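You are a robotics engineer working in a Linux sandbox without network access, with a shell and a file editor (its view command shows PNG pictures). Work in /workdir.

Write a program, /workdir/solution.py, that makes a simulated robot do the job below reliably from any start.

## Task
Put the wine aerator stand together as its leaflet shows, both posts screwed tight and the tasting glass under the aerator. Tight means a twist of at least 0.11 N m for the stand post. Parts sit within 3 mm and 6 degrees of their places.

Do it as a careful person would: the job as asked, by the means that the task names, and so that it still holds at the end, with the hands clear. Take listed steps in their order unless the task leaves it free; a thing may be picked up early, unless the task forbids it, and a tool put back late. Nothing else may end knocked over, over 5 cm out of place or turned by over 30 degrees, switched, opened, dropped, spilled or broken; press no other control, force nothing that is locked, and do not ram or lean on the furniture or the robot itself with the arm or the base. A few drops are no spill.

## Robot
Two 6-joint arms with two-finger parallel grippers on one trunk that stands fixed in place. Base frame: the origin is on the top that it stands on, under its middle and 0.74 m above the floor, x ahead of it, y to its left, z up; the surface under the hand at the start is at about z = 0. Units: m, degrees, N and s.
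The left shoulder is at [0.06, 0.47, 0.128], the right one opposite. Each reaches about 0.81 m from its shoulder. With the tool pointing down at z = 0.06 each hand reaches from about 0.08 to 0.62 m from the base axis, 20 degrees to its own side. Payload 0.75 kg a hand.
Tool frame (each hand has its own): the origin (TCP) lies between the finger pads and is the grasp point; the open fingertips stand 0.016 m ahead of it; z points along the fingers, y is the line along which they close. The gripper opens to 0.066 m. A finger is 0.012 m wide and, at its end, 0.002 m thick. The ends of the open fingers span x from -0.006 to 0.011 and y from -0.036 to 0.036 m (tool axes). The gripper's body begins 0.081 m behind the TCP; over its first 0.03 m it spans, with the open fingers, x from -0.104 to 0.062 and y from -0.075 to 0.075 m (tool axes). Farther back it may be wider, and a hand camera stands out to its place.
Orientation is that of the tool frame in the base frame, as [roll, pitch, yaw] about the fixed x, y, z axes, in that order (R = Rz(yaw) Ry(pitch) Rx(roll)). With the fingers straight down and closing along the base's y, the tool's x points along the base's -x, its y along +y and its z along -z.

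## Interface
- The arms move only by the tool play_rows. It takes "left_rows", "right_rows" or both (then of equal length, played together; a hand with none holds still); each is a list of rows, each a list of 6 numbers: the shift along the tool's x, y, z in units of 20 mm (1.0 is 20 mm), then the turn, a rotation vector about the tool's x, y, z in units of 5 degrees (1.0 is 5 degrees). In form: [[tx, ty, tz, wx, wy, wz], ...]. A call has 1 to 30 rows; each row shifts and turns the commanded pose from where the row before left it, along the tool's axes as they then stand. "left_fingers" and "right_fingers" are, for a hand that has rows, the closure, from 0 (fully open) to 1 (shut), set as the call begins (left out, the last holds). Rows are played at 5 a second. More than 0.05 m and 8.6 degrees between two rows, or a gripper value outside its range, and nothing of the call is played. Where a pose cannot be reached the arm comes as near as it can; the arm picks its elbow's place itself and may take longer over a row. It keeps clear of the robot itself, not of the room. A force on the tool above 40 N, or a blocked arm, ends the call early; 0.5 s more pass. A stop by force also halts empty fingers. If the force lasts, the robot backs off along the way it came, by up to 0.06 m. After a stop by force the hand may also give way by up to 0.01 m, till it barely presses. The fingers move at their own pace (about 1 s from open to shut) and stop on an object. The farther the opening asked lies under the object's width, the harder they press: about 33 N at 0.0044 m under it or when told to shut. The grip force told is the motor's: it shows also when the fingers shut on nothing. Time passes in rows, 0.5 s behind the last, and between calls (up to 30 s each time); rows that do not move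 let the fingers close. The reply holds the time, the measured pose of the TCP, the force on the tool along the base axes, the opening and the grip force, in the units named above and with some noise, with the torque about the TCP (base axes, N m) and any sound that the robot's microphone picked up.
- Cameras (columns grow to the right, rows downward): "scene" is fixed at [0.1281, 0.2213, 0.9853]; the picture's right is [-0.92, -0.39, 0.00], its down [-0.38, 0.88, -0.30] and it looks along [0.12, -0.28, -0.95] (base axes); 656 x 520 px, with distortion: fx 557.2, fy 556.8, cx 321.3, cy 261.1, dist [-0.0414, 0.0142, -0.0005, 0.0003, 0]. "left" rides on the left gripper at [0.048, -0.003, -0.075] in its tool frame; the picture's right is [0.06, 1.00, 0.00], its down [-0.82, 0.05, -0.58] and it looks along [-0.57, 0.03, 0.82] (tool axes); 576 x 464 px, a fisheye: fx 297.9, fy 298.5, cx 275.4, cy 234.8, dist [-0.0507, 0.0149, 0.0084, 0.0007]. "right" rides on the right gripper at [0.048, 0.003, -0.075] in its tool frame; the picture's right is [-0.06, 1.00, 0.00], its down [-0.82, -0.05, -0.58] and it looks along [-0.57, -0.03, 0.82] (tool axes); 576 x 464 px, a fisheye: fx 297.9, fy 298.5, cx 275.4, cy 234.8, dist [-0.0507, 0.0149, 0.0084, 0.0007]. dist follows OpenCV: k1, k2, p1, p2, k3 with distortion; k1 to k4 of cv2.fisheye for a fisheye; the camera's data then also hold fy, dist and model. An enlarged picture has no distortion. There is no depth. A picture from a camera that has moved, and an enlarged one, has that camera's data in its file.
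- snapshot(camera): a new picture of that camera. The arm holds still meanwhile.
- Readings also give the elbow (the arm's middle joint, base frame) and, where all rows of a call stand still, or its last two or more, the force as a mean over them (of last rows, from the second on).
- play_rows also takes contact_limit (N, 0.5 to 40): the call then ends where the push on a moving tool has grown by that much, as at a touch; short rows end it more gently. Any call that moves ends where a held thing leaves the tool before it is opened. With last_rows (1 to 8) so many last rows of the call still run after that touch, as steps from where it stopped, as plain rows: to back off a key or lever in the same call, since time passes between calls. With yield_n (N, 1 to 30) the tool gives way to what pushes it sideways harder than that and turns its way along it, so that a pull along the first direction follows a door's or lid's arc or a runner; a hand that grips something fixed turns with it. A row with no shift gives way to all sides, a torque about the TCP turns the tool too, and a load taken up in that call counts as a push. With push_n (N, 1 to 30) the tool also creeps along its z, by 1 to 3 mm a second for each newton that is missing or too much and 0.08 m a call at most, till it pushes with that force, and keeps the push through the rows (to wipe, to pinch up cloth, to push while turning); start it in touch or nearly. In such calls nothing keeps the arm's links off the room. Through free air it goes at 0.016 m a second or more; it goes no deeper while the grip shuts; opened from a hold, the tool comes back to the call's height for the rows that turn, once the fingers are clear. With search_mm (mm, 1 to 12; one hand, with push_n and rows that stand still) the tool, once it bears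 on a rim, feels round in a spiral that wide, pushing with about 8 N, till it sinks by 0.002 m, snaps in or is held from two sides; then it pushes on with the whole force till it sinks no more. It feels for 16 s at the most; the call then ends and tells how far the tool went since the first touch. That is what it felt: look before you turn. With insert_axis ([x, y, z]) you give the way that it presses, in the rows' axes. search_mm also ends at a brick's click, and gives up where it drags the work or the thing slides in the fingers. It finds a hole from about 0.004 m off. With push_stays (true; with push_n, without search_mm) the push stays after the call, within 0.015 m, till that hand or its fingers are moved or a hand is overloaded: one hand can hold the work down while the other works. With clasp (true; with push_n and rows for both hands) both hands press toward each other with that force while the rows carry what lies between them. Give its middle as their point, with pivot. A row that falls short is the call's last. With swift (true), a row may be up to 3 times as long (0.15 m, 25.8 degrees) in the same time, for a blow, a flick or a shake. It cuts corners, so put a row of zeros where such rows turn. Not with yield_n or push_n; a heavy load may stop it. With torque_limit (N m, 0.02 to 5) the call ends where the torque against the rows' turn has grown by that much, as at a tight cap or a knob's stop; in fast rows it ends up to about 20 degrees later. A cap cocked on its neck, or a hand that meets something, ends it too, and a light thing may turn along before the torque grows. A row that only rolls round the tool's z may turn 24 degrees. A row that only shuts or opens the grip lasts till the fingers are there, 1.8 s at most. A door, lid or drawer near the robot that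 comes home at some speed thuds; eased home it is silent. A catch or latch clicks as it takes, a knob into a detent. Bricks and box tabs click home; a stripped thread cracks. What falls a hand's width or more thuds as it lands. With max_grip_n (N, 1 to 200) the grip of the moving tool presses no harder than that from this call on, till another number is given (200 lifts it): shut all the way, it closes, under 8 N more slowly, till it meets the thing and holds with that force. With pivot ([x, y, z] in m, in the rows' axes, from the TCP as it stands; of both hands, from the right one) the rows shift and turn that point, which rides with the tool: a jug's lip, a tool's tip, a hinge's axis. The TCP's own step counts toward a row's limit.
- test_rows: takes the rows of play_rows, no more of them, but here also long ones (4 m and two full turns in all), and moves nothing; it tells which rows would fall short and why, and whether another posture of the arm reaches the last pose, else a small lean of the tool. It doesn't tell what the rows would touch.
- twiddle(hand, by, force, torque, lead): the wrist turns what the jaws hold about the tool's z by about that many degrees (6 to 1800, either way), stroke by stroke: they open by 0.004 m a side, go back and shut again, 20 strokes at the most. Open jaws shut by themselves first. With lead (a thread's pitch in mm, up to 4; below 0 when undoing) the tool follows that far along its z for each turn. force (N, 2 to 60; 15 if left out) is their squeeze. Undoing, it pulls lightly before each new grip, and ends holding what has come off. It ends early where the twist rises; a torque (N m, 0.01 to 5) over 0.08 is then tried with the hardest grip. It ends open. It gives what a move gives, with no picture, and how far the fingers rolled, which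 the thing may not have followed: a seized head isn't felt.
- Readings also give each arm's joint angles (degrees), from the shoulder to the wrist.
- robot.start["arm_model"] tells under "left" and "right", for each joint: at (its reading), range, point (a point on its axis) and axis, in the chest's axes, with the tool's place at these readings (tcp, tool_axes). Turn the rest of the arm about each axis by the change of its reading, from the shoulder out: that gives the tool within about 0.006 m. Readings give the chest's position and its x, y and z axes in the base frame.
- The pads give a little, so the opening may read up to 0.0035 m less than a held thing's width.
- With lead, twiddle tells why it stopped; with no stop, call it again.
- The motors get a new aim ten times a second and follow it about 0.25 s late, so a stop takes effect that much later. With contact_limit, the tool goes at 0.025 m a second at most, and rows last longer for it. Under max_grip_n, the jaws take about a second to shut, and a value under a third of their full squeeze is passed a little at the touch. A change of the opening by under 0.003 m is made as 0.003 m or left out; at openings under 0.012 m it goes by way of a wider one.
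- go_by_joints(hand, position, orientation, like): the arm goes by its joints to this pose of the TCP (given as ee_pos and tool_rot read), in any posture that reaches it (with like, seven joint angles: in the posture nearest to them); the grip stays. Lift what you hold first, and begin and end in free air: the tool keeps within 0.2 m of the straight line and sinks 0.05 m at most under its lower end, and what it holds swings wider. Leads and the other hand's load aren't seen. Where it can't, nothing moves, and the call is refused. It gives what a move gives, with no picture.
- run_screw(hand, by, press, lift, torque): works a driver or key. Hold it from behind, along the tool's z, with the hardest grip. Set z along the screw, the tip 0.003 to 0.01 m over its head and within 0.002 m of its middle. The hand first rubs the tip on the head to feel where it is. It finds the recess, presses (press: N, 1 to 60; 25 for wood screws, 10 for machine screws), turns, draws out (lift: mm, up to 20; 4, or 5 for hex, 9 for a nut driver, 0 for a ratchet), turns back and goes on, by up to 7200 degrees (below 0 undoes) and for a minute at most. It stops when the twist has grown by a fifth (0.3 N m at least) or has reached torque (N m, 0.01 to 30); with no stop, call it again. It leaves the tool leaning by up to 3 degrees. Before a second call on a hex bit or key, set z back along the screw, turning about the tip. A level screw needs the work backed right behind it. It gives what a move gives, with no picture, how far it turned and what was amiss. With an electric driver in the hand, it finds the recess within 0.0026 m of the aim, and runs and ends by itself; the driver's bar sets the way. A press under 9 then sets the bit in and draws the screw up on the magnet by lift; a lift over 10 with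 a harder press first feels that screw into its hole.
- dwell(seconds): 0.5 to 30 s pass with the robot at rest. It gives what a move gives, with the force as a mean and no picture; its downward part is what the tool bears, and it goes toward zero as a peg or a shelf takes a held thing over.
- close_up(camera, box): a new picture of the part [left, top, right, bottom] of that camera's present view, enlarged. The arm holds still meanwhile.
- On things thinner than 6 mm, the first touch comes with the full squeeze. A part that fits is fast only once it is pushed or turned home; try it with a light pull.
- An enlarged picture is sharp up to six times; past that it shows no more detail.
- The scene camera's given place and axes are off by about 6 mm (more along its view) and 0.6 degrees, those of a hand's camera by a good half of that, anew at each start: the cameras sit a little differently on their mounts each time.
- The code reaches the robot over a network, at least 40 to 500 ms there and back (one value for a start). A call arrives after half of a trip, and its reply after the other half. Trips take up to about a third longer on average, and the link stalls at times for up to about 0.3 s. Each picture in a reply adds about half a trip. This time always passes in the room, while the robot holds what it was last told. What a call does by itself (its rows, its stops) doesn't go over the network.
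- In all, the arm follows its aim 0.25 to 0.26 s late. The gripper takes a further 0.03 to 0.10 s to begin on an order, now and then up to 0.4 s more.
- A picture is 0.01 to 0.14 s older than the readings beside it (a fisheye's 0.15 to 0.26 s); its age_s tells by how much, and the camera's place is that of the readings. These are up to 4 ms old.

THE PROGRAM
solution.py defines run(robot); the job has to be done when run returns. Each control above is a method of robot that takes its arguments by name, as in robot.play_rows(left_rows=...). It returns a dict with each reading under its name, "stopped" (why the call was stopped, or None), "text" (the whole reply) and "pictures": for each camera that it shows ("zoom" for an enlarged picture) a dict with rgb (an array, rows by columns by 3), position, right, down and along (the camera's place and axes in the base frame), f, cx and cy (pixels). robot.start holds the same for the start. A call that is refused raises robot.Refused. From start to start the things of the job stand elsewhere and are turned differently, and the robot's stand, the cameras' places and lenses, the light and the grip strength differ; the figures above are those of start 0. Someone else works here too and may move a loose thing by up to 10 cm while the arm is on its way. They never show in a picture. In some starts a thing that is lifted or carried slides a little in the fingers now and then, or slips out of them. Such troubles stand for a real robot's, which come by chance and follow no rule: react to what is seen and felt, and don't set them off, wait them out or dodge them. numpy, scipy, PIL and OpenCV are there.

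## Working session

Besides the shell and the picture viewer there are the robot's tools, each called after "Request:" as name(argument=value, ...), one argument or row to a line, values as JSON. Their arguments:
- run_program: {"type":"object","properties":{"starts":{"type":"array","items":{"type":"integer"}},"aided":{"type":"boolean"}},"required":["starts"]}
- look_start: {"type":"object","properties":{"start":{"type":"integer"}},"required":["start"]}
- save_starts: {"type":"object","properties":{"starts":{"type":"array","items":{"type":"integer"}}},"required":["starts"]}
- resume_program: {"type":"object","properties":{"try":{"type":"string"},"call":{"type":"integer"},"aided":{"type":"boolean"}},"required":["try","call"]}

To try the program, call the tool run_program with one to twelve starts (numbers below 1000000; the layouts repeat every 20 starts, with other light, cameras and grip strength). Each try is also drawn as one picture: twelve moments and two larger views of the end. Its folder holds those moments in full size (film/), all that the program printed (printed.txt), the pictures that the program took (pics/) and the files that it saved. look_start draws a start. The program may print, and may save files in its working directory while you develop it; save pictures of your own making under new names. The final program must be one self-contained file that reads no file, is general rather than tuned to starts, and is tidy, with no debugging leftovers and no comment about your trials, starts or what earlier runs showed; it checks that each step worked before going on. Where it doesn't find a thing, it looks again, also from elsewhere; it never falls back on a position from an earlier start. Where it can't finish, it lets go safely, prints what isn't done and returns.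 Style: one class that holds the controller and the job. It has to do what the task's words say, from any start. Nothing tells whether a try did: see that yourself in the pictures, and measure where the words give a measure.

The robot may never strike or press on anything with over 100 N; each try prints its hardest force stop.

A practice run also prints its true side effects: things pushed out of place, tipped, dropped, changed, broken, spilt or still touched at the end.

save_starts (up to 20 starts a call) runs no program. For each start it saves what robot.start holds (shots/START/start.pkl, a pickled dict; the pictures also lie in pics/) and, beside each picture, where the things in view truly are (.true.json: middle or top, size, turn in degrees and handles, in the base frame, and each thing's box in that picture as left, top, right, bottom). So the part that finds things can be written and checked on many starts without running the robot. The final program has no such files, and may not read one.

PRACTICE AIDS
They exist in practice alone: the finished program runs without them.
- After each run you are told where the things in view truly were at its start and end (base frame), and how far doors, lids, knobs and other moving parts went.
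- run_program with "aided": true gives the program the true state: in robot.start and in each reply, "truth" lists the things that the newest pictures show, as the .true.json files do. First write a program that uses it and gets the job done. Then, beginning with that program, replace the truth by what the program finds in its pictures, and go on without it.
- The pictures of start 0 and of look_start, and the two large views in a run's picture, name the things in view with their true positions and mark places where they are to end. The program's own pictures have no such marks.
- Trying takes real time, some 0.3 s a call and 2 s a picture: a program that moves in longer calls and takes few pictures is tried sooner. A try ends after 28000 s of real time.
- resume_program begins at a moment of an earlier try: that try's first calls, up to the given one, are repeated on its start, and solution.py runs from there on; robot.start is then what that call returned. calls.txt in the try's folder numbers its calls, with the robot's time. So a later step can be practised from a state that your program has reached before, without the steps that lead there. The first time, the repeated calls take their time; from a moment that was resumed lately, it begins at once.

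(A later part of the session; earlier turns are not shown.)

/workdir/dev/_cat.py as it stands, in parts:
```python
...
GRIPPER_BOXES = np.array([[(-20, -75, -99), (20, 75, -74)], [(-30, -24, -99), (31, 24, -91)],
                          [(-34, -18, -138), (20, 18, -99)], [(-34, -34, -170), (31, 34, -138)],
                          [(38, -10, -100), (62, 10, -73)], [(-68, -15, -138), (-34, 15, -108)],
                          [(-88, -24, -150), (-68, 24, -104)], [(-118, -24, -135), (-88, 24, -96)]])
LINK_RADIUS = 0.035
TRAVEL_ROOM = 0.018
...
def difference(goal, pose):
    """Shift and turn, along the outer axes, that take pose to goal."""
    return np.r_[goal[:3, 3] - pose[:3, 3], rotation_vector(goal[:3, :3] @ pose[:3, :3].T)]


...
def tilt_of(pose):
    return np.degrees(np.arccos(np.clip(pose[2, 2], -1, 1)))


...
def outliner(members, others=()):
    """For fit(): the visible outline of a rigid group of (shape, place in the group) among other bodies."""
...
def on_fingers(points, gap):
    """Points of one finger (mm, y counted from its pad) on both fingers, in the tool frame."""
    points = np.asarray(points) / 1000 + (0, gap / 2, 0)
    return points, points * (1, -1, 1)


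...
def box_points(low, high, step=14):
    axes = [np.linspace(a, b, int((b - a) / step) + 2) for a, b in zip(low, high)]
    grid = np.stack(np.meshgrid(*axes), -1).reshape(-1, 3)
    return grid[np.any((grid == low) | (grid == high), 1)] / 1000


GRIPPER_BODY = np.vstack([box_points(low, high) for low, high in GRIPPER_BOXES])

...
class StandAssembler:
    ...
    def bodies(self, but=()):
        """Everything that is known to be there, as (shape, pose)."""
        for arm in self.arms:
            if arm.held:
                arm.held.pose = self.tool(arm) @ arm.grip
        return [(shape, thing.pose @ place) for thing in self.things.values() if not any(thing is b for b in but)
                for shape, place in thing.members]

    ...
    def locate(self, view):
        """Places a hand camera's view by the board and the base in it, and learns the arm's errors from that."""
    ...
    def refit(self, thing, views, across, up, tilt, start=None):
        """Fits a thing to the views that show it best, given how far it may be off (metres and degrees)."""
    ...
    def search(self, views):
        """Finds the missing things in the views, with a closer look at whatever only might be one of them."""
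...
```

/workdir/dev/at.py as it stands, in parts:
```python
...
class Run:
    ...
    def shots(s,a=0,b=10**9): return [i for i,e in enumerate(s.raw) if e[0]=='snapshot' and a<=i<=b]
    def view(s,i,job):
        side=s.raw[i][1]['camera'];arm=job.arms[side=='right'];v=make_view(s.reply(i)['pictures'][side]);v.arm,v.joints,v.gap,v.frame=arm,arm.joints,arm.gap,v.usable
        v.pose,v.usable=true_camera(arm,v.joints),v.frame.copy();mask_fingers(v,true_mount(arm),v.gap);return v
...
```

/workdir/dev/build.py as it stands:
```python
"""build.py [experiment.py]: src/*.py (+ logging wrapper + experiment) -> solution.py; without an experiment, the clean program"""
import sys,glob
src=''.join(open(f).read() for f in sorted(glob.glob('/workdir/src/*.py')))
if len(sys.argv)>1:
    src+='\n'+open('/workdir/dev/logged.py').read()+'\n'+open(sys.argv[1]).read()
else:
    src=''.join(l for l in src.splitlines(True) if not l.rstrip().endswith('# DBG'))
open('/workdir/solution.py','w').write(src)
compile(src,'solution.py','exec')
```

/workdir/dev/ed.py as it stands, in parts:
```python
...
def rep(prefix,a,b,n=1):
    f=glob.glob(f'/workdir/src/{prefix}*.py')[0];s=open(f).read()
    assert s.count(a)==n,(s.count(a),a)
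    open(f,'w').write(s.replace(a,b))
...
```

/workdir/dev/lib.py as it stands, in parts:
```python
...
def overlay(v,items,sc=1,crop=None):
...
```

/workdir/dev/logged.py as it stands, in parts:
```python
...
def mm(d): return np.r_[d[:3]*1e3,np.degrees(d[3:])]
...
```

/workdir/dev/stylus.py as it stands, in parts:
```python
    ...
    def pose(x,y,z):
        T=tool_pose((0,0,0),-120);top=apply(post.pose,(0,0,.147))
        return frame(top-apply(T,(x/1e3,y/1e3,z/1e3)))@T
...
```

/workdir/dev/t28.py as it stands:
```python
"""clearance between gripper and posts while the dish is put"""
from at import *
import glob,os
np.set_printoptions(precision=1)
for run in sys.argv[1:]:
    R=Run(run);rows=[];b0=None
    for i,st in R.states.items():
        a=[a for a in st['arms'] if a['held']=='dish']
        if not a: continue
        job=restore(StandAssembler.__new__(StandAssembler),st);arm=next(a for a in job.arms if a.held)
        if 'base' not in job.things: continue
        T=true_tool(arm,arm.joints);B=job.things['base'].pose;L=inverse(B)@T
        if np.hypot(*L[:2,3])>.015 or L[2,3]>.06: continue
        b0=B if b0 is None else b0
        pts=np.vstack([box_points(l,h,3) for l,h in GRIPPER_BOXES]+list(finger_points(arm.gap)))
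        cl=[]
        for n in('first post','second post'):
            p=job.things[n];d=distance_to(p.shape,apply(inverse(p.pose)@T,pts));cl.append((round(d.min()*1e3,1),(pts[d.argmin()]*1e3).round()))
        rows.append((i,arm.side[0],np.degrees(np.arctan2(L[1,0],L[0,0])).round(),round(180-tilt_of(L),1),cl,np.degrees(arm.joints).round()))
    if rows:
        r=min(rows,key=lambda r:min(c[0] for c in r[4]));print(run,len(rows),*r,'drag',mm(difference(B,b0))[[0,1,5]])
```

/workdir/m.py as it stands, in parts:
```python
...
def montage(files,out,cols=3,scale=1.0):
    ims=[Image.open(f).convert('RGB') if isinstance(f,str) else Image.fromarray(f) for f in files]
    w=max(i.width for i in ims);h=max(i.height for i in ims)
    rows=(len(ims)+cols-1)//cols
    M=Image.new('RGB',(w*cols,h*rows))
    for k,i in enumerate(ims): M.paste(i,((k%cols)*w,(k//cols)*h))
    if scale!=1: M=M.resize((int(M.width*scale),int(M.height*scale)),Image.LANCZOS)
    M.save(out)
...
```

```bash
cd /workdir
python3 - <<'E'
import glob,re,numpy as np,collections
D={'post':13,'dish':6.5,'glass':3,'bridge':12,'aerator':30,'strainer':14}
lag=collections.defaultdict(list);seats=collections.defaultdict(list)
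for f in sorted(glob.glob('runs/02[2-5]*/debug.txt')+glob.glob('runs/031*/debug.txt')):
    kind=None;k=0
    for l in open(f):
        m=re.search(r'PLAN (\S+ )?(post|dish|glass|bridge|aerator|strainer)',l)
        if m: kind=m.group(2)
        if '  line' in l:
            z=float(l.split('[')[2].strip(']\n').split()[2]);lag[kind].append((z-(D[kind]+2+9-3*(k%4)),f.split('/')[1],l.split()[0],k%4));k+=1
        else: k=0
for k,v in lag.items():
    a=np.array([x[0] for x in v]);print(k,len(a),np.percentile(a,[1,50,90,99]).round(1),[(round(x[0],1),*x[1:]) for x in sorted(v)[-5:]])
E
cd dev; python3 t28.py $(cd ../runs; ls -d 024* 025* 031*) 2>&1 | cut -c1-220
```

```text
post 980 [-5.4 -0.4  1.8  4.8] [(5.4, '023_start20', '[245]', 1), (5.5, '025_start43', '[129]', 1), (5.6, '025_start61', '[125]', 1), (5.6, '025_start68', '[67]', 1), (5.6, '022_start5', '[67]', 0)]
dish 608 [-7.9 -1.1  1.8  3.7] [(4.0, '025_start45', '[471]', 1), (4.1, '024_start57', '[626]', 0), (4.8, '031_start111', '[353]', 0), (5.4, '025_start45', '[472]', 2), (6.6, '024_start57', '[623]', 1)]
glass 616 [-8.2 -0.4  3.2  7.4] [(7.4, '024_start45', '[1359]', 3), (7.4, '024_start45', '[1419]', 3), (7.5, '024_start45', '[1363]', 3), (7.6, '024_start45', '[1423]', 3), (7.7, '024_start45', '[1314]', 3)]
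bridge 276 [-4.8 -0.7  1.2  3.7] [(3.4, '025_start71', '[659]', 1), (3.6, '022_start10', '[412]', 2), (3.7, '022_start14', '[456]', 2), (3.8, '022_start9', '[506]', 2), (3.9, '025_start43', '[756]', 2)]
aerator 264 [-4.1 -0.3  1.2  2.4] [(2.4, '022_start4', '[509]', 1), (2.4, '022_start15', '[605]', 2), (2.4, '022_start17', '[485]', 0), (4.2, '031_start108', '[502]', 1), (5.6, '022_start5', '[495]', 0)]
strainer 192 [-4.9 -0.5  1.2  2.9] [(2.7, '023_start23', '[590]', 2), (2.9, '023_start29', '[687]', 2), (2.9, '031_start111', '[537]', 2), (2.9, '023_start29', '[686]', 1), (2.9, '024_start54', '[1165]', 3)]
024_start42 15 563 l 120.0 0.1 [(np.float32(5.4), array([ -51.,  -15., -108.])), (np.float32(10.6), array([  57.,   10., -100.]))] [-65.  36.  69.  -5.  73.  -7.] drag [ 0.  0. -0.]
024_start45 19 1032 l 59.0 0.8 [(np.float32(4.5), array([-31.,  35., -59.])), (np.float32(11.5), array([ 62., -10., -92.]))] [-59.  44.  52.  -2.  88.  63.] drag [ 0. -0. -0.]
024_start46 22 596 r -125.0 0.3 [(np.float32(14.3), array([  54.,  -10., -100.])), (np.float32(5.4), array([-31.,  36., -74.]))] [59. 34. 74. -4. 72.  3.] drag [-0.  -0.   0.1]
024_start47 15 480 l 59.0 0.8 [(np.float32(5.0), array([-31.,  35., -59.])), (np.float32(11.6), array([ 62., -10., -97.]))] [-62.  39.  62.  -1.  76.  64.] drag [-0. -0. -0.]
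024_start50 18 562 r -124.0 0.2 [(np.float32(16.5), array([ 57., -10., -73.])), (np.float32(5.6), array([-31.,  35., -59.]))] [57. 33. 73.  2. 75. -1.] drag [-0.  0.  0.]
024_start54 19 468 l 60.0 0.1 [(np.float32(4.7), array([ -51.,   15., -116.])), (np.float32(10.8), array([ 57., -10., -73.]))] [-62.  42.  61.   0.  75.  60.] drag [-0.  0.  0.]
024_start57 110 586 l 120.0 7.4 [(np.float32(0.0), array([-30., -24., -99.])), (np.float32(12.3), array([ 62.,  10., -73.]))] [-61.  49.  45.  -1.  93.  -6.] drag [ -8.9 -31.9  13.8]
025_start43 14 617 l 125.0 0.2 [(np.float32(5.7), array([-31., -36., -74.])), (np.float32(15.0), array([ 54.,  10., -73.]))] [-59.  45.  56.  -1.  83.  -1.] drag [ 0.  0. -0.]
025_start45 21 458 l 55.0 0.2 [(np.float32(5.5), array([-31.,  36., -66.])), (np.float32(14.8), array([  54.,  -10., -100.]))] [-58.  45.  52.  -3.  87.  70.] drag [ 0.  -0.  -0.1]
025_start57 26 497 l 124.0 0.6 [(np.float32(3.9), array([-31., -36., -74.])), (np.float32(15.0), array([ 57.,  10., -95.]))] [-61.  44.  55.  -1.  82.  -6.] drag [ 0. -0.  0.]
025_start61 22 487 l 120.0 0.4 [(np.float32(4.7), array([ -51.,  -15., -108.])), (np.float32(11.5), array([ 57.,  10., -84.]))] [-60.  43.  58.  -3.  81.  -2.] drag [ 0. -0.  0.]
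025_start62 13 428 l 60.0 0.5 [(np.float32(6.4), array([ -51.,   15., -111.])), (np.float32(9.1), array([  57.,  -10., -100.]))] [-65.  36.  71.  -4.  72.  53.] drag [ 0. -0. -0.]
025_start64 38 508 r -60.0 4.2 [(np.float32(12.1), array([  62.,   10., -100.])), (np.float32(3.2), array([ -34.,  -18., -107.]))] [ 60.  34.  74.  -5.  75. -59.] drag [ 0.  0. -0.]
025_start68 28 431 l 125.0 0.4 [(np.float32(5.3), array([-31., -36., -66.])), (np.float32(14.1), array([ 54.,  10., -97.]))] [-61.  42.  58.  -1.  78.  -3.] drag [-0.  0. -0.]
025_start71 33 448 l 125.0 2.8 [(np.float32(2.0), array([-31., -36., -74.])), (np.float32(14.5), array([ 59.,  10., -92.]))] [-60.  45.  53.  -3.  84.  -6.] drag [ 0.   0.1 -0. ]
031_start108 14 358 l 60.0 0.9 [(np.float32(5.4), array([ -48.,   15., -116.])), (np.float32(10.6), array([ 59., -10., -84.]))] [-62.  41.  63.  -1.  75.  59.] drag [-0.   0.1  0.1]
031_start111 39 355 l 120.0 0.7 [(np.float32(5.3), array([ -51.,  -15., -108.])), (np.float32(9.9), array([  59.,   10., -100.]))] [-60.  43.  57.  -3.  79.  -0.] drag [ 0. -0.  0.]
```

```bash
cd /workdir/dev; cat ed.py; python3 - <<'E'
from ed import *
rep('00',"LINK_RADIUS = 0.035","FLANGE_EDGES = np.linspace([(-34, 24, -91), (31, 24, -91)], [(-20, 75, -91), (20, 75, -91)], 10).reshape(-1, 3)\nLINK_RADIUS = 0.035")
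rep('40',"GRIPPER_BODY = np.vstack([box_points(low, high) for low, high in GRIPPER_BOXES])","GRIPPER_BODY = np.vstack([*(box_points(low, high) for low, high in GRIPPER_BOXES), *on_fingers(FLANGE_EDGES, 0)])")
E
cat mock.py | head -60
```

```text
"""from ed import rep; rep(file_prefix, old, new)"""
import glob
def rep(prefix,a,b,n=1):
    f=glob.glob(f'/workdir/src/{prefix}*.py')[0];s=open(f).read()
    assert s.count(a)==n,(s.count(a),a)
    open(f,'w').write(s.replace(a,b))
def swap(prefix,start,end,new):
    """replace from start up to (not including) end"""
    f=glob.glob(f'/workdir/src/{prefix}*.py')[0];s=open(f).read()
    assert s.count(start)==1,(s.count(start),start)
    a=s.index(start);b=s.index(end,a+1) if end else len(s)
    open(f,'w').write(s[:a]+new+s[b:])
"""mock.py first step [noise]: kinematic dry run of the job on the layouts"""
from t11 import *
import traceback
class Mock(StandAssembler):
    log=None
    def say(s,*a):
        if a[0]=='PLAN': s.log.append(f"{a[1][:3]} {a[2]}{a[3]:.0f}"+('' if a[5] is True else f' via {a[5][0][:2]}/{a[5][1]:.0f}')+f' {a[4]-1.5:.1f}')
        if a[0]=='TROUBLE': s.log.append(f'!!{a[1]}');s.bad+=1
        if s.bad>2: raise KeyboardInterrupt
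    def play(s,arm,rows,**o): return {'stopped':None}
    def follow(s,arm,path,stride,**o):
        fine=np.vstack([np.linspace(a,b,max(2,int(np.abs(a-b).max()/.02)+2)) for a,b in zip([arm.joints,*path],path)])
        near=[t for t in s.things.values() if t is not arm.held and t is not s.target]
        bod=[(sh,t.pose@pl) for t in near for sh,pl in t.members if t.kind not in('board','base')]
        r=arm_room(arm,fine,bod,arm.gap).min()
        if r<.002 and s.target.kind!='strainer': s.log.append(f'(touch {r*1e3:.0f})')
        if not in_range(fine).all(): s.log.append(f'(range {np.degrees(fine[~in_range(fine)][-1]).round()})')
        arm.joints=np.array(path[-1])
    def set_gap(s,arm,gap,**o):
        arm.gap=gap or HOLDS[s.target.kind][0]-.0015
    def pick(s,arm,name,tool): s.target=s.things[name];super().pick(arm,name,tool)
    def screw(s,name): s.target=s.things[name];super().screw(name)
    def look(s,arm): return None
    def track(s,*a,**k): return True
    def track_stand(s,*a,**k): return True
    def track_held(s,arm,view):
        if s.noise and not getattr(arm.held,'slid',0):
            arm.held.slid=1;arm.grip=displaced(arm.grip,np.r_[s.rng.normal(size=3)*(.001,0,.001),0,s.rng.normal()*.025,0],PAD)
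        s.bodies();return True
    def twist(s,arm,d,sink): arm.joints=arm.joints+np.radians([0,0,0,0,0,d]);return .1
    def stroke(s,arm,end,f): arm.joints=np.r_[arm.joints[:5],end];return True
    def lower(s,arm,goal): s.slide(arm,goal)
    def take_stock(s): pass
    def look_again(s): s.things.update(s.all)
def mock(s,seed=0,move=()):
    w=world(s);job=Mock(SimpleNamespace(start=w.robot.start,Refused=OSError));job.things=w.things;job.all=dict(w.things);job.holders=[(t.shape,t.pose) for t in w.things.values() if t.kind in('post','bridge')];job.log=[];job.bad=0;job.target=None
    job.noise=seed>0;rng=job.rng=np.random.default_rng(seed*100+s)
    for arm in job.arms:
        if seed: arm.errors=rng.normal(size=(5,6))*ERROR_SIZES*[[.5],[.8],[.5],[0],[0]]
        arm.joints=job.own_side(arm,PARKED)
    for n in move:
        th=job.things[n]
        for _ in range(99):
            a=rng.uniform(0,6.3);P=grounded(th.shape,frame(np.r_[np.cos(a),np.sin(a),0]*rng.uniform(.04,.1))@th.pose,[job.things['board']])
            if abs(P[2,3]-th.pose[2,3])<.001 and room(P[None],surface_points(th.shape),[b for b in job.obstacles(but=[th]) if b[0] is not SHAPES['board'] and b[0] is not SHAPES['table']])[0]>.012: th.pose=P;break
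    return job
if __name__=='__main__':
  import builtins
  seed=int(sys.argv[3]) if len(sys.argv)>3 else 0
  for s in (range(int(sys.argv[1]),20,int(sys.argv[2])) if ',' not in sys.argv[1] else map(int,sys.argv[1].strip(',').split(','))):
    job=mock(s,seed,('dish','glass','aerator','strainer') if seed>=10 else ());t0=time.time()
    try:
        for _ in range(32):
            if not job.due() or not (job.attempt(job.advance) or job.recover()): break
        job.check_stand();job.recover()
    except KeyboardInterrupt: pass
    except Exception as e: job.log.append('CRASH '+traceback.format_exc()[-300:])
    print(f"{s:2} {time.time()-t0:.0f}s {'ok' if len(job.placed)==7 else 'FAIL'}",' | '.join(job.log),flush=True)
```

```bash
cd /workdir/dev; export OMP_NUM_THREADS=1; (python3 mock.py 0 2 1 > /tmp/m0.txt 2>&1 &) ; python3 mock.py 1 2 1 > /tmp/m1.txt 2>&1; sleep 20; cat /tmp/m0.txt /tmp/m1.txt | cut -c1-230; cd ..; awk '/PLAN dish/{p=1} /PLAN glass/{p=0} p' runs/031_start111/debug.txt | cut -c1-150
```

```text
 0 25s ok fir L20 0.1 | sec L0 0.0 | dis L0 0.9 | gla L0 0.5 | bri R20 0.2 | aer R30 0.6 | str R20 0.9
 2 27s ok fir L20 0.1 | sec L0 0.0 | dis L0 0.9 | gla L0 0.5 | bri R10 0.1 | aer R20 0.1 | str L20 0.8
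 4 39s ok fir L30 0.2 | sec L10 0.0 | (range [ -62.   41.   33.    1.  105. -116.]) | (range [ -62.   41.   33.    1.  105. -116.]) | (range [ -62.   41.   33.    1.  105. -116.]) | dis R30 via [ 0.43 -0.09]/0 2.8 | (range [ -62. 
 6 25s ok fir L30 0.2 | sec L10 0.0 | dis R0 0.9 | gla R0 0.5 | bri R0 0.0 | aer R10 0.1 | str R10 0.8
 8 25s ok fir L20 0.1 | sec L0 0.0 | dis L0 1.0 | gla L0 0.5 | bri R20 0.1 | aer L20 0.2 | str R20 0.9
10 34s ok fir L30 0.2 | sec L10 0.0 | dis R20 via [ 0.43 -0.09]/0 2.5 | dis R0 0.9 | gla R0 0.5 | bri R0 0.1 | aer R10 0.1 | str R10 0.8
12 41s ok fir L30 0.2 | sec L10 0.0 | (range [ -59.   42.   31.   -4.  107. -116.]) | (range [ -59.   42.   32.   -4.  106. -116.]) | (range [ -59.   42.   31.   -4.  107. -116.]) | dis R20 via [ 0.43 -0.09]/0 2.6 | (range [ -58. 
14 27s ok fir L20 0.1 | sec L0 0.0 | dis L0 0.9 | gla L0 0.5 | bri R20 0.1 | aer R20 0.2 | str L20 0.8
 1 22s ok fir L20 0.1 | sec L0 0.0 | dis L0 0.9 | gla L50 2.3 | bri R20 0.2 | aer L20 0.2 | str R20 0.9
 3 26s ok fir L20 0.1 | sec L0 0.0 | dis L0 0.9 | gla L0 0.5 | bri R10 0.1 | aer L20 0.2 | str R20 0.9
 5 27s ok fir L20 0.1 | sec L0 0.0 | dis L0 0.9 | gla L0 0.6 | bri R10 0.1 | aer R20 0.2 | str R20 0.9
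 7 25s ok fir L20 0.1 | sec L0 0.0 | dis L0 0.9 | gla L0 0.5 | bri R20 0.2 | aer R20 0.2 | str R20 0.9
 9 37s ok fir L20 0.1 | sec L0 0.0 | dis R10 via [ 0.28 -0.32]/0 2.5 | dis R0 0.9 | gla L0 0.5 | bri R10 0.1 | aer R20 0.2 | str R20 0.9
11 25s ok fir L20 0.1 | sec L0 0.0 | dis L0 0.9 | gla L0 0.5 | bri R10 0.1 | aer R20 0.2 | str R20 0.9
13 27s ok fir L20 0.1 | sec L0 0.0 | dis L0 0.9 | gla L0 0.5 | bri R20 0.1 | aer L20 0.2 | str R20 0.9
15 25s ok fir L10 0.0 | sec L0 0.0 | dis L0 0.9 | gla L0 0.5 | bri R30 0.3 | aer R30 0.4 | str R30 1.1
17 27s ok fir L20 0.1 | sec L0 0.0 | dis L0 0.9 | gla L0 0.5 | bri R20 0.1 | aer R20 0.4 | str R20 0.9
19 28s ok fir L20 0.1 | sec L0 0.0 | dis L0 0.9 | gla L0 0.6 | bri R20 0.1 | aer R20 0.2 | str R20 0.9
[309] PLAN dish L 0.0 2.34 True
[314] track dish 0.62 165 [-0.12  0.53  0.17  0.    0.    0.  ]
[316] at grasp [ 0.3   0.1   0.31  0.2   0.31 -0.14]
[317] gap 0.0565
[320] held 0.54 142 0.54 142 [ 0.01  0.04  0.27 -0.07 -0.9  -0.  ] [-0.07  0.04  0.38 -0.07 -1.1  -0.  ]
[324] stand 0.53 353 [0.01 0.   0.   0.   0.   0.01]
[324] held 0.62 142 0.62 141 [ 0.21  0.01 -0.25  0.04  0.4   0.  ] [ 0.23  0.01 -0.28  0.04  0.45  0.  ]
[327] stand 0.5 319 [-0.   -0.02  0.    0.    0.    0.04]
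[327] held 0.58 142 0.58 142 [-0.03  0.01  0.07  0.04 -0.05  0.  ] [-0.04  0.01  0.08  0.05 -0.07  0.  ]
[328]   line [ 0.51  0.56 10.78]
[329]   line [ 0.4   0.57 10.82]
[330]   line [-0.02  1.56 12.64]
[331]   line [-0.83  1.12  7.71]
[332]   line [-0.34  0.67 15.79]
[333]   line [-0.01 -0.23 15.97]
[334]   line [ 1.08  1.15 12.26]
[335]   line [ 0.54 -0.67  8.71]
[336]   line [-0.75  1.23 12.38]
[337]   line [ 0.14 -0.66 14.48]
[338]   line [-0.96  1.59 10.01]
[339]   line [-1.2   2.07  8.24]
[340]   line [ 0.11 -0.56 17.02]
[341]   line [ 0.3  -1.02 14.01]
[342]   line [-0.24  0.15  9.31]
[343]   line [-0.24  0.15  9.51]
[344]   lower 7.0 [-0.89  0.96  5.72]
[345]   lower 4.5 [-0.03 -0.51  5.48]
[346]   lower 2.0 [ 0.42 -1.33  5.55]
[348] stand 0.49 284 [ 0.01  0.01  0.   -0.   -0.   -0.02]
[348] held 0.64 141 0.64 141 [ 0.09  0.01 -0.1  -0.    0.15 -0.  ] [ 0.1   0.01 -0.11 -0.    0.17 -0.  ]
[348] SEAT dish [ 0.38 -0.99  5.51] 0.43 5.39
[352] stand 0.52 336 [-0.01  0.    0.   -0.   -0.   -0.  ]
[352] held 0.59 141 0.59 141 [-0.05 -0.01  0.08  0.02 -0.06  0.  ] [-0.05 -0.01  0.09  0.02 -0.07  0.  ]
[353]   line [ 0.32 -0.69 22.3 ]
[354]   line [-0.48  0.58 13.48]
[355]   line [ 0.61 -1.15 12.02]
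[356]   line [-0.26  0.21  6.74]
[357]   lower 4.3 [-0.14  0.61  3.47]
[358]   lower 1.9 [0.94 1.12 1.53]
[359]   lower -0.6 [1.14 0.98 0.42]
[360]   lower -3.0 [1.04 0.98 0.22]
[362] stand 0.5 265 [ 0.02 -0.01  0.    0.    0.    0.02]
[362] held 0.64 141 0.64 141 [-0.04 -0.02 -0.02 -0.04 -0.18 -0.  ] [-0.04 -0.02 -0.02 -0.04 -0.19 -0.  ]
[362] SEAT dish [0.6  0.93 0.38] 0.44 4.96
[367] stand 0.52 351 [-0.01 -0.    0.    0.    0.    0.  ]
[367] track dish 0.67 164 [-0.04  0.   -0.35 -0.43  0.25 -0.  ]
[367] SEAT dish [0.39 1.22 0.15] 0.32 4.97
[367] SEAT glass [-110.08  -12.23  -14.69] 0.0 -0.36
```

```bash
cd /workdir/dev; tail -2 /tmp/m0.txt | cut -c1-230; python3 build.py drops.py
```

```text
12 41s ok fir L30 0.2 | sec L10 0.0 | (range [ -59.   42.   31.   -4.  107. -116.]) | (range [ -59.   42.   32.   -4.  106. -116.]) | (range [ -59.   42.   31.   -4.  107. -116.]) | dis R20 via [ 0.43 -0.09]/0 2.6 | (range [ -58. 
14 27s ok fir L20 0.1 | sec L0 0.0 | dis L0 0.9 | gla L0 0.5 | bri R20 0.1 | aer R20 0.2 | str L20 0.8
```

Request:
run_program(
  starts=[62,68,73,75,76,77],
  aided=true,
)

```text
start 62: the program ran to its end; ended at 1325 s after 770 calls; force stops 0; side effects: none; picture: runs/035_start62/film.png
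truly, at the start (base frame, m): steel drip dish middle [0.131, 0.077, 0.018], turned -25.0 degrees; stemless tasting glass middle [0.136, 0.23, 0.046], turned 103.0 degrees; oak bridge middle [0.379, -0.23, 0.026], turned -90.0 degrees; wine aerator middle [0.167, -0.272, 0.053], turned -145.0 degrees; sediment strainer middle [0.169, -0.021, 0.023], turned -168.0 degrees; stand post middle [0.364, 0.17, 0.084], turned -90.0 degrees; stand post middle [0.364, 0.255, 0.084], turned -90.0 degrees; slate stand base middle [0.274, 0.0, 0.024], turned -90.0 degrees; aerator stand work board middle [0.294, 0.0, 0.031], turned -90.0 degrees; aerator stand leaflet middle [0.577, -0.001, 0.133], turned -89.0 degrees
truly, at the end (base frame, m): steel drip dish middle [0.274, -0.001, 0.029], turned 14.0 degrees; stemless tasting glass middle [0.275, 0.001, 0.061], turned 34.0 degrees; oak bridge middle [0.274, -0.001, 0.167], turned -89.0 degrees; wine aerator middle [0.274, -0.001, 0.166], turned -114.0 degrees; sediment strainer middle [0.275, -0.002, 0.207], turned -93.0 degrees; stand post middle [0.274, 0.062, 0.1], turned -111.0 degrees; stand post middle [0.275, -0.062, 0.1], turned -138.0 degrees; sealed tea tin middle [0.104, 0.645, 0.011], turned -90.0 degrees
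drop second post [333. 132. 124.]; drop dish [222.   6. 110.]; drop glass [218.  -5. 136.]; inverted strainer; The stand is put together.

start 68: the program ran to its end; ended at 1496 s after 800 calls; force stops 0; side effects: none; picture: runs/035_start68/film.png
truly, at the start (base frame, m): steel drip dish middle [0.177, 0.141, 0.018], turned -160.0 degrees; stemless tasting glass middle [0.185, 0.246, 0.046], turned 113.0 degrees; oak bridge middle [0.429, -0.23, 0.026], turned -90.0 degrees; wine aerator middle [0.188, -0.061, 0.053], turned 9.0 degrees; sediment strainer middle [0.197, -0.268, 0.023], turned 160.0 degrees; stand post middle [0.414, 0.17, 0.084], turned -90.0 degrees; stand post middle [0.414, 0.255, 0.084], turned -90.0 degrees; slate stand base middle [0.324, 0.0, 0.024], turned -90.0 degrees; aerator stand work board middle [0.344, 0.0, 0.031], turned -90.0 degrees; aerator stand leaflet middle [0.622, -0.033, 0.133], turned -90.0 degrees
truly, at the end (base frame, m): steel drip dish middle [0.321, -0.002, 0.029], turned -122.0 degrees; stemless tasting glass middle [0.321, -0.003, 0.061], turned 146.0 degrees; oak bridge middle [0.32, -0.001, 0.167], turned -91.0 degrees; wine aerator middle [0.321, -0.001, 0.166], turned -50.0 degrees; sediment strainer middle [0.322, 0.0, 0.207], turned 154.0 degrees; stand post middle [0.322, 0.06, 0.1], turned -111.0 degrees; stand post middle [0.32, -0.064, 0.1], turned -138.0 degrees
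drop second post [392. 146. 124.]; drop dish [276.   3.  90.]; drop glass [301.  13. 178.]; drop strainer [ 278. -152.  155.]; The stand is put together.

start 73: the program ran to its end; ended at 2400 s after 1236 calls; force stops 0; side effects: none; picture: runs/035_start73/film.png
truly, at the start (base frame, m): steel drip dish middle [0.185, 0.13, 0.018], turned -34.0 degrees; stemless tasting glass middle [0.279, 0.153, 0.046], turned 103.0 degrees; oak bridge middle [0.429, -0.23, 0.026], turned -90.0 degrees; wine aerator middle [0.207, -0.034, 0.053], turned -169.0 degrees; sediment strainer middle [0.265, -0.336, 0.023], turned 93.0 degrees; stand post middle [0.414, 0.17, 0.084], turned -90.0 degrees; stand post middle [0.414, 0.255, 0.084], turned -90.0 degrees; slate stand base middle [0.324, 0.0, 0.024], turned -90.0 degrees; aerator stand work board middle [0.344, 0.0, 0.031], turned -90.0 degrees; aerator stand leaflet middle [0.628, -0.007, 0.133], turned -91.0 degrees
truly, at the end (base frame, m): steel drip dish middle [0.321, 0.001, 0.029], turned 154.0 degrees; stemless tasting glass middle [0.322, 0.0, 0.061], turned 27.0 degrees; oak bridge middle [0.32, 0.001, 0.167], turned -89.0 degrees; wine aerator middle [0.32, 0.0, 0.166], turned 49.0 degrees; sediment strainer middle [0.32, 0.0, 0.207], turned -34.0 degrees; stand post middle [0.319, 0.062, 0.1], turned -110.0 degrees; stand post middle [0.321, -0.062, 0.1], turned -139.0 degrees; chocolate carton middle [0.034, 0.645, 0.01], turned -90.0 degrees
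drop first post [372.  65. 156.]; inverted dish; drop aerator [243.  15. 238.]; inverted strainer; The stand is put together.

start 75: the program ran to its end; ended at 1457 s after 845 calls; force stops 0; side effects: none; picture: runs/035_start75/film.png
truly, at the start (base frame, m): steel drip dish middle [0.214, 0.009, 0.018], turned 103.0 degrees; stemless tasting glass middle [0.209, 0.341, 0.046], turned -168.0 degrees; oak bridge middle [0.429, -0.18, 0.026], turned -90.0 degrees; wine aerator middle [0.247, -0.212, 0.053], turned 0.0 degrees; sediment strainer middle [0.28, -0.286, 0.023], turned 97.0 degrees; stand post middle [0.414, 0.22, 0.084], turned -90.0 degrees; stand post middle [0.414, 0.305, 0.084], turned -90.0 degrees; slate stand base middle [0.324, 0.05, 0.024], turned -90.0 degrees; aerator stand work board middle [0.344, 0.05, 0.031], turned -90.0 degrees; aerator stand leaflet middle [0.631, -0.014, 0.133], turned -90.0 degrees
truly, at the end (base frame, m): steel drip dish middle [0.321, 0.048, 0.029], turned 141.0 degrees; stemless tasting glass middle [0.321, 0.047, 0.061], turned 121.0 degrees; oak bridge middle [0.322, 0.049, 0.167], turned -91.0 degrees; wine aerator middle [0.323, 0.048, 0.166], turned 6.0 degrees; sediment strainer middle [0.323, 0.049, 0.207], turned 113.0 degrees; stand post middle [0.321, -0.014, 0.1], turned -113.0 degrees; stand post middle [0.322, 0.11, 0.1], turned -176.0 degrees
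drop first post [379.  73. 133.]; drop dish [296.  41. 146.]; drop aerator [ 261. -126.  178.]; drop strainer [ 353. -104.  182.]; The stand is put together.

start 76: the program ran to its end; ended at 2574 s after 1149 calls; force stops 0; side effects: none; picture: runs/035_start76/film.png
truly, at the start (base frame, m): steel drip dish middle [0.184, 0.183, 0.018], turned 177.0 degrees; stemless tasting glass middle [0.087, 0.035, 0.027], turned 89.0 degrees; oak bridge middle [0.379, -0.23, 0.026], turned -90.0 degrees; wine aerator middle [0.142, -0.117, 0.053], turned -38.0 degrees; sediment strainer middle [0.187, -0.259, 0.023], turned -90.0 degrees; stand post middle [0.364, 0.17, 0.084], turned -90.0 degrees; stand post middle [0.364, 0.255, 0.084], turned -90.0 degrees; slate stand base middle [0.274, 0.0, 0.024], turned -90.0 degrees; aerator stand work board middle [0.294, 0.0, 0.031], turned -90.0 degrees; aerator stand leaflet middle [0.582, -0.016, 0.133], turned -92.0 degrees
truly, at the end (base frame, m): steel drip dish middle [0.269, -0.005, 0.029], turned 74.0 degrees; stemless tasting glass middle [0.269, -0.005, 0.061], turned -75.0 degrees; oak bridge middle [0.269, -0.005, 0.167], turned -93.0 degrees; wine aerator middle [0.27, -0.006, 0.166], turned -27.0 degrees; sediment strainer middle [0.27, -0.005, 0.207], turned -125.0 degrees; stand post middle [0.272, 0.057, 0.1], turned -160.0 degrees; stand post middle [0.266, -0.067, 0.1], turned -120.0 degrees; sealed tea tin middle [0.104, 0.645, 0.011], turned -90.0 degrees; chocolate carton middle [-0.016, 0.645, 0.01], turned -90.0 degrees
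drop first post [314. 209. 146.]; drop dish [199.  14. 184.]; drop bridge [ 361. -123.  144.]; drop strainer [244. -71. 231.]; The stand is put together.

start 77: the program ran to its end; ended at 1852 s after 975 calls; force stops 0; side effects: none; picture: runs/035_start77/film.png
truly, at the start (base frame, m): steel drip dish middle [0.181, -0.062, 0.018], turned -15.0 degrees; stemless tasting glass middle [0.235, 0.278, 0.046], turned -101.0 degrees; oak bridge middle [0.429, -0.23, 0.026], turned -90.0 degrees; wine aerator middle [0.209, -0.148, 0.03], turned -88.0 degrees; sediment strainer middle [0.261, -0.273, 0.023], turned 111.0 degrees; stand post middle [0.414, 0.17, 0.084], turned -90.0 degrees; stand post middle [0.414, 0.255, 0.084], turned -90.0 degrees; slate stand base middle [0.324, 0.0, 0.024], turned -90.0 degrees; aerator stand work board middle [0.344, 0.0, 0.031], turned -90.0 degrees; aerator stand leaflet middle [0.635, -0.02, 0.133], turned -90.0 degrees
truly, at the end (base frame, m): steel drip dish middle [0.324, -0.002, 0.029], turned -155.0 degrees; stemless tasting glass middle [0.324, -0.001, 0.061], turned -113.0 degrees; oak bridge middle [0.324, -0.002, 0.167], turned -91.0 degrees; wine aerator middle [0.324, -0.002, 0.166], turned 111.0 degrees; sediment strainer middle [0.325, -0.002, 0.207], turned -113.0 degrees; stand post middle [0.323, -0.063, 0.1], turned -117.0 degrees; stand post middle [0.325, 0.061, 0.1], turned -65.0 degrees; sealed tea tin middle [0.154, 0.645, 0.011], turned -90.0 degrees; chocolate carton middle [0.034, 0.645, 0.01], turned -90.0 degrees
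drop first post [376.  66. 156.]; inverted dish; drop aerator [ 272. -115.  193.]; inverted strainer; The stand is put together.
```

```bash
cd /workdir; tail -3 /tmp/m0.txt | cut -c1-230; for s in 62 68 73 75 76 77; do echo == $s; grep -E "TROUBLE|SHOVE|DROP|PLAN" runs/035_start$s/debug.txt | cut -c1-120; done
```

```text
14 27s ok fir L20 0.1 | sec L0 0.0 | dis L0 0.9 | gla L0 0.5 | bri R20 0.1 | aer R20 0.2 | str L20 0.8
16 73s ok fir L20 0.1 | sec L0 0.0 | dis L0 0.9 | gla L130 via [0.21 0.23]/78 5.8 | gla L20 via [0.17 0.16]/0 2.6 | gla L0 0.5 | bri R10 0.1 | aer R20 0.1 | str R10 0.9
18 27s ok fir L20 0.1 | sec L0 0.0 | dis L0 0.9 | gla L0 0.5 | bri R20 0.1 | aer L30 0.3 | str R20 0.9
== 62
[39] PLAN first post L 20.0 1.57 True
[170] PLAN second post L 0.0 1.5 True
[185] DROP second post [332.6  132.   123.84]
[187] TROUBLE dropped on purpose
[211] PLAN second post L 0.0 1.5 True
[339] PLAN dish R 0.0 2.42 True
[356] DROP dish [221.68   6.14 109.8 ]
[358] TROUBLE dropped on purpose
[401] PLAN dish R 0.0 2.57 True
[437] PLAN glass L 0.0 2.0 True
[456] DROP glass [218.24  -5.38 136.22]
[458] TROUBLE dropped on purpose
[501] PLAN glass R 50.0 5.58 (array([ 0.26, -0.31,  0.01]), np.float64(0.0))
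[529] PLAN glass R 0.0 2.03 True
[572] PLAN bridge R 10.0 1.55 True
[610] PLAN aerator R 20.0 1.64 True
[652] PLAN strainer L 30.0 5.08 (array([0.16, 0.3 , 0.04]), np.float64(90.0))
[682] TROUBLE the strainer is not where it should be
[723] PLAN strainer L 10.0 2.36 True
== 68
[39] PLAN first post L 20.0 1.57 True
[198] PLAN second post L 0.0 1.5 True
[217] DROP second post [391.67 145.75 124.32]
[219] TROUBLE dropped on purpose
[243] PLAN second post L 0.0 1.5 True
[380] PLAN dish L 0.0 2.49 True
[395] DROP dish [276.45   3.39  90.3 ]
[397] TROUBLE dropped on purpose
[440] PLAN dish R 0.0 2.43 True
[481] PLAN glass L 0.0 2.0 True
[497] DROP glass [301.04  13.43 178.03]
[499] TROUBLE dropped on purpose
[548] PLAN glass L 50.0 3.77 True
[590] PLAN bridge R 20.0 1.64 True
[644] PLAN aerator R 60.0 2.55 True
[687] PLAN strainer R 20.0 2.34 True
[701] DROP strainer [ 277.79 -152.22  154.51]
[703] TROUBLE dropped on purpose
[745] PLAN strainer R 20.0 2.35 True
== 73
[39] PLAN first post L 20.0 1.57 True
[58] DROP first post [371.71  65.29 156.  ]
[60] TROUBLE dropped on purpose
[102] PLAN first post L 110.0 4.32 (array([0.18, 0.18, 0.02]), np.float64(90.0))
[136] PLAN first post L 50.0 2.13 True
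[306] PLAN second post L 0.0 1.5 True
[443] PLAN dish L 40.0 4.83 (array([0.22, 0.24, 0.04]), np.float64(90.0))
[472] PLAN dish L 140.0 2.64 True
[503] TROUBLE the dish is not where it should be
[545] PLAN dish L 130.0 7.24 (array([0.22, 0.24, 0.04]), np.float64(90.0))
[550] TROUBLE the dish is not where it should be
[592] PLAN dish L 140.0 8.09 (array([0.22, 0.24, 0.04]), np.float64(90.0))
[621] PLAN dish L 30.0 4.88 (array([0.34, 0.21, 0.01]), np.float64(0.0))
[654] PLAN dish L 0.0 2.64 True
[695] TROUBLE the dish cannot be set down the way it is held
[720] PLAN dish L 0.0 3.45 True
[768] PLAN glass L 0.0 2.0 True
[814] PLAN glass R 0.0 2.47 True
[862] PLAN bridge R 10.0 1.59 True
[877] TROUBLE the right arm was stopped: stopped in row 9 (right hand): the held thing left the tool; the commanded pose
[919] PLAN bridge R 10.0 1.6 True
[953] PLAN aerator R 20.0 1.66 True
[967] DROP aerator [242.65  15.15 237.64]
[969] TROUBLE dropped on purpose
[1011] PLAN aerator L 40.0 2.13 True
[1061] PLAN strainer R 40.0 4.69 (array([ 0.21, -0.3 ,  0.04]), np.float64(90.0))
[1091] TROUBLE the strainer is not where it should be
[1132] PLAN strainer R 20.0 2.38 True
[1146] TROUBLE the right arm was stopped: stopped in row 5 (right hand): the held thing left the tool; the commanded pos
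[1188] PLAN strainer R 20.0 2.95 True
== 75
[39] PLAN first post L 10.0 1.52 True
[54] DROP first post [378.89  72.81 133.25]
[56] TROUBLE dropped on purpose
[80] PLAN first post L 10.0 1.52 True
[203] PLAN second post L 0.0 1.5 True
[339] PLAN dish L 0.0 2.42 True
[356] DROP dish [296.37  41.15 145.52]
[358] TROUBLE dropped on purpose
[401] PLAN dish L 40.0 4.41 (array([0.29, 0.27, 0.01]), np.float64(0.0))
[435] PLAN dish L 0.0 2.42 True
[483] PLAN glass L 0.0 2.0 True
[531] PLAN bridge R 20.0 1.73 True
[589] PLAN aerator R 30.0 1.83 True
[603] DROP aerator [ 260.52 -125.64  177.6 ]
[605] TROUBLE dropped on purpose
[647] PLAN aerator R 140.0 5.53 (array([ 0.18, -0.21,  0.01]), np.float64(68.0))
[688] PLAN aerator R 40.0 2.29 True
[734] PLAN strainer R 30.0 2.56 True
[749] DROP strainer [ 352.98 -104.08  181.5 ]
[751] TROUBLE dropped on purpose
[794] PLAN strainer R 30.0 2.54 True
== 76
[39] PLAN first post L 20.0 1.57 True
[52] DROP first post [313.59 209.03 146.21]
[54] TROUBLE dropped on purpose
[96] PLAN first post L 20.0 1.57 True
[231] PLAN second post L 0.0 1.5 True
[356] PLAN dish L 0.0 2.42 True
[371] DROP dish [198.91  13.65 184.28]
[373] TROUBLE dropped on purpose
[415] PLAN dish L 0.0 2.51 True
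[462] PLAN glass L 130.0 7.29 (array([0.2 , 0.15, 0.03]), np.float64(78.0))
[491] PLAN glass L 20.0 4.1 (array([0.17, 0.15, 0.01]), np.float64(0.0))
[519] PLAN glass L 0.0 2.0 True
[570] PLAN bridge R 10.0 1.55 True
[589] DROP bridge [ 360.71 -122.79  143.96]
[591] TROUBLE dropped on purpose
[633] PLAN bridge R 10.0 1.53 True
[637] TROUBLE the bridge is not where it should be
[678] PLAN bridge R 0.0 1.97 True
[682] TROUBLE the bridge is not where it should be
[723] PLAN bridge R 0.0 1.99 True
[727] TROUBLE the bridge is not where it should be
[768] PLAN bridge R 0.0 2.69 True
[772] TROUBLE the bridge is not where it should be
[813] PLAN bridge L 40.0 3.72 True
[855] PLAN aerator R 20.0 1.63 True
[899] PLAN strainer R 10.0 2.3 True
[919] DROP strainer [243.89 -70.93 230.51]
[921] TROUBLE dropped on purpose
[987] TROUBLE the strainer is nowhere to be seen
[1053] TROUBLE the strainer is nowhere to be seen
[1097] PLAN strainer R 20.0 3.56 True
== 77
[39] PLAN first post L 20.0 1.57 True
[52] DROP first post [375.9   66.47 156.1 ]
[54] TROUBLE dropped on purpose
[96] PLAN first post L 20.0 1.93 True
[230] PLAN second post L 0.0 1.5 True
[236] TROUBLE the second post is not where it should be
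[277] PLAN second post L 120.0 5.39 (array([0.26, 0.22, 0.02]), np.float64(90.0))
[312] PLAN second post L 50.0 2.06 True
[443] PLAN dish R 40.0 4.59 (array([0.33, 0.23, 0.04]), np.float64(90.0))
[472] PLAN dish L 140.0 2.54 True
[510] TROUBLE the dish is not where it should be
[552] PLAN dish L 140.0 6.94 (array([0.23, 0.13, 0.04]), np.float64(90.0))
[585] PLAN dish L 50.0 4.51 (array([0.32, 0.22, 0.01]), np.float64(0.0))
[620] PLAN dish L 0.0 2.43 True
[658] PLAN glass L 0.0 2.06 True
[707] PLAN bridge R 10.0 1.62 True
[750] PLAN aerator R 20.0 1.8 True
[763] DROP aerator [ 271.57 -115.21  192.62]
[765] TROUBLE dropped on purpose
[807] PLAN aerator L 60.0 4.85 True
[856] PLAN strainer R 40.0 4.72 (array([ 0.22, -0.3 ,  0.04]), np.float64(90.0))
[886] TROUBLE the strainer is not where it should be
[927] PLAN strainer R 20.0 2.37 True
```

```bash
cd /workdir; grep -E "TROUBLE|DROP|PLAN" runs/025_start62/debug.txt | cut -c1-120 | head -20; echo; grep -E "TROUBLE|DROP|PLAN" runs/025_start68/debug.txt | cut -c1-120 | tail -14 | head -8; awk '/^\[591\]/{p=1} /^\[855\]/{p=0} p' runs/035_start76/debug.txt | grep -E "bridge|held" | cut -c1-140; cat dev/at.py
```

```text
[39] PLAN first post L 20.0 1.57 True
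[174] PLAN second post L 0.0 1.5 True
[190] DROP second post [331.7  130.61 122.79]
[192] TROUBLE dropped on purpose
[217] PLAN second post L 0.0 1.5 True
[338] PLAN dish R 0.0 2.34 True
[356] DROP dish [191.7   30.72  75.61]
[358] TROUBLE dropped on purpose
[401] PLAN dish L 0.0 2.87 True
[439] PLAN glass L 0.0 1.72 True
[455] DROP glass [229.68   7.26 139.88]
[457] TROUBLE dropped on purpose
[500] PLAN glass L 0.0 inf (array([ 0.29, -0.12,  0.03]), np.float64(77.68125955864161))
[500] TROUBLE no hand can take the glass to its place
[540] PLAN glass L 0.0 inf (array([ 0.29, -0.12,  0.03]), np.float64(77.52071916591802))
[540] TROUBLE no hand can take the glass to its place
[580] PLAN glass L 0.0 inf (array([ 0.29, -0.12,  0.03]), np.float64(77.68195107049486))
[580] TROUBLE no hand can take the glass to its place
[620] PLAN glass L 0.0 inf (array([ 0.29, -0.12,  0.03]), np.float64(77.57988806070705))
[620] TROUBLE no hand can take the glass to its place

[602] PLAN aerator R 30.0 2.0 True
[649] PLAN strainer R 20.0 2.35 True
[667] DROP strainer [ 280.6  -152.74  156.53]
[669] TROUBLE dropped on purpose
[731] TROUBLE the strainer is nowhere to be seen
[789] TROUBLE the strainer is nowhere to be seen
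[850] TROUBLE the strainer is nowhere to be seen
[908] TROUBLE the strainer is nowhere to be seen
[633] SEAT bridge [ 105.79 -107.92 -145.91] 0.0 0.18
[633] PLAN bridge R 10.0 1.53 True
[637] track bridge 0.32 192 [ 0.02  0.45 -0.06 -0.    0.   -2.67]
[637] TROUBLE the bridge is not where it should be
[678] SEAT bridge [ 105.99 -108.18 -146.1 ] 0.0 0.31
[678] PLAN bridge R 0.0 1.97 True
[682] track bridge 0.31 181 [-0.13 -1.29  0.   -0.   -0.   -0.72]
[682] TROUBLE the bridge is not where it should be
[723] SEAT bridge [ 105.74 -107.6  -145.65] 0.0 0.26
[723] PLAN bridge R 0.0 1.99 True
[727] track bridge 0.31 177 [-0.05 -2.12 -0.06 -0.   -0.   -0.67]
[727] TROUBLE the bridge is not where it should be
[768] SEAT bridge [ 105.89 -108.58 -146.07] 0.0 0.3
[768] PLAN bridge R 0.0 2.69 True
[772] track bridge 0.31 179 [-0.07 -1.08  0.01  0.    0.   -0.72]
[772] TROUBLE the bridge is not where it should be
[813] SEAT bridge [ 105.67 -107.93 -145.22] 0.0 -0.19
[813] PLAN bridge L 40.0 3.72 True
[817] track bridge 0.36 232 [ 0.68  1.63 -0.01 -0.   -0.   -1.99]
[830] held 0.5 173 0.52 175 [-2.66  0.18  1.38 -0.65 -4.3  -0.51] [-3.34  0.28  2.01 -0.5  -4.2  -0.7 ]
[834] held 0.66 175 0.66 175 [-0.71  0.09  0.66  0.07  0.09 -0.13] [-0.73  0.09  0.68  0.05  0.09 -0.12]
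[837] held 0.65 175 0.65 175 [ 0.01  0.02 -0.01  0.08 -0.01 -0.04] [ 0.01  0.02 -0.01  0.08 -0.01 -0.04]
[850] held 0.61 175 0.62 175 [-0.18  0.05  0.16  0.08  0.07 -0.04] [ 0.04  0.05 -0.    0.08  0.05 -0.03]
[850] SEAT bridge [ 0.09 -0.96  0.07] 0.24 -0.0226
"""helpers to rebuild a job and its views at a logged call"""
from lib import *
exec(open('/workdir/dev/logged.py').read())
class Run:
    def __init__(s,run):
        s.raw=[];s.states={}
        with open(f'/workdir/runs/{run}/log.pkl','rb') as f:
            while True:
                try: s.raw.append(pickle.load(f))
                except EOFError: break
        with open(f'/workdir/runs/{run}/states.pkl','rb') as f:
            while True:
                try: n,st=pickle.load(f);s.states[n]=st
                except EOFError: break
    def reply(s,i):
        r=dict(s.raw[i][2]);r['pictures']={c:dict(p,rgb=cv2.imdecode(p['rgb'],1)) for c,p in r['pictures'].items()};return r
    def job(s,i):
        """state after call i was processed"""
        return restore(StandAssembler(SimpleNamespace(start=s.reply(0))),pickle.loads(pickle.dumps(s.states[min(i,max(s.states))])))
    def shots(s,a=0,b=10**9): return [i for i,e in enumerate(s.raw) if e[0]=='snapshot' and a<=i<=b]
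    def view(s,i,job):
        side=s.raw[i][1]['camera'];arm=job.arms[side=='right'];v=make_view(s.reply(i)['pictures'][side]);v.arm,v.joints,v.gap,v.frame=arm,arm.joints,arm.gap,v.usable
        v.pose,v.usable=true_camera(arm,v.joints),v.frame.copy();mask_fingers(v,true_mount(arm),v.gap);return v
    def truth(s,i): return [(t['name'].split()[-1],np.array(t['centre']),t.get('tilt')) for t in s.raw[i][2].get('truth',[])]
    def draw(s,i,sc=1.5,crop=None,only=None):
        job=s.job(i);v=s.view(i,job);job.bodies()
        return overlay(v,[(outliner(t.members,job.bodies(but=[t])),t.pose) for n,t in job.things.items() if not only or n in only],sc,crop)
if __name__=='__main__':
    R=Run(sys.argv[1]);ims=[]
    for n in map(int,sys.argv[2:]):
        i=R.shots(0,n)[-1];ims.append(R.draw(i,1.3));print(i,[(k,c,t) for k,c,t in R.truth(i) if k in('post','base')])
    montage(ims,'/workdir/v/a.png',2,1)
```

```bash
cd /workdir/dev; export OMP_NUM_THREADS=1; cat > t31.py <<'E'
from at import *
R=Run('035_start76');ims=[]
for n in (637,682,817):
    i=R.shots(0,n)[-1];print(i,[t for t in R.raw[i][2]['truth'] if 'bridge' in t['name']])
    job=R.job(i-1);v=R.view(i,job);job.locate(v);b=job.things['bridge']
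    print(b.pose[:3,3],tilt_of(b.pose))
    for a,u,t in (.003,.0003,0),(.003,.002,3),(.003,.003,6):
        f=job.refit(b,[v],a,u,t);print('  ',round(f.score,2),f.count,mm(difference(f.pose,b.pose)),tilt_of(f.pose))
    ims.append(overlay(v,[(outliner(b.members,job.bodies(but=[b])),f.pose)],1.1,None))
montage(ims,'/workdir/v/a.png',3,1)
E
python3 t31.py
```

```text
636 [{'name': 'oak bridge', 'centre': [0.369, -0.119, 0.022], 'size': [0.16, 0.052, 0.012], 'yaw': -94.0, 'tilt': 4, 'foot_top_z': [0.01, 0.033]}]
[ 0.36 -0.12  0.02] 0.0
   0.32 192 [ 0.02  0.45 -0.06 -0.    0.   -2.67] 0.0
   0.59 192 [-0.02 -1.02  0.14 -3.68 -0.22 -1.57] 3.690320320457888
   0.59 192 [-0.01 -1.02  0.16 -3.7  -0.29 -1.57] 3.715510683951789
681 [{'name': 'oak bridge', 'centre': [0.369, -0.119, 0.022], 'size': [0.16, 0.052, 0.012], 'yaw': -94.0, 'tilt': 4, 'foot_top_z': [0.01, 0.033]}]
[ 0.36 -0.12  0.02] 0.0
   0.31 181 [-0.13 -1.29  0.   -0.   -0.   -0.72] 0.0
   0.56 181 [-0.1  -0.65  0.32 -3.7  -0.22 -1.68] 3.7108663310442833
   0.56 181 [-0.09 -0.65  0.32 -3.71 -0.27 -1.7 ] 3.7161926165248826
816 [{'name': 'oak bridge', 'centre': [0.369, -0.119, 0.022], 'size': [0.16, 0.052, 0.012], 'yaw': -94.0, 'tilt': 4, 'foot_top_z': [0.01, 0.033]}]
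[ 0.36 -0.12  0.02] 0.0
   0.36 232 [ 0.68  1.63 -0.01 -0.   -0.   -1.99] 0.0
   0.72 232 [ 0.12 -2.09 -0.69 -4.14  0.04 -1.22] 4.144841048701713
   0.72 232 [ 0.13 -2.12 -0.71 -4.16  0.02 -1.22] 4.1594869531169385
```

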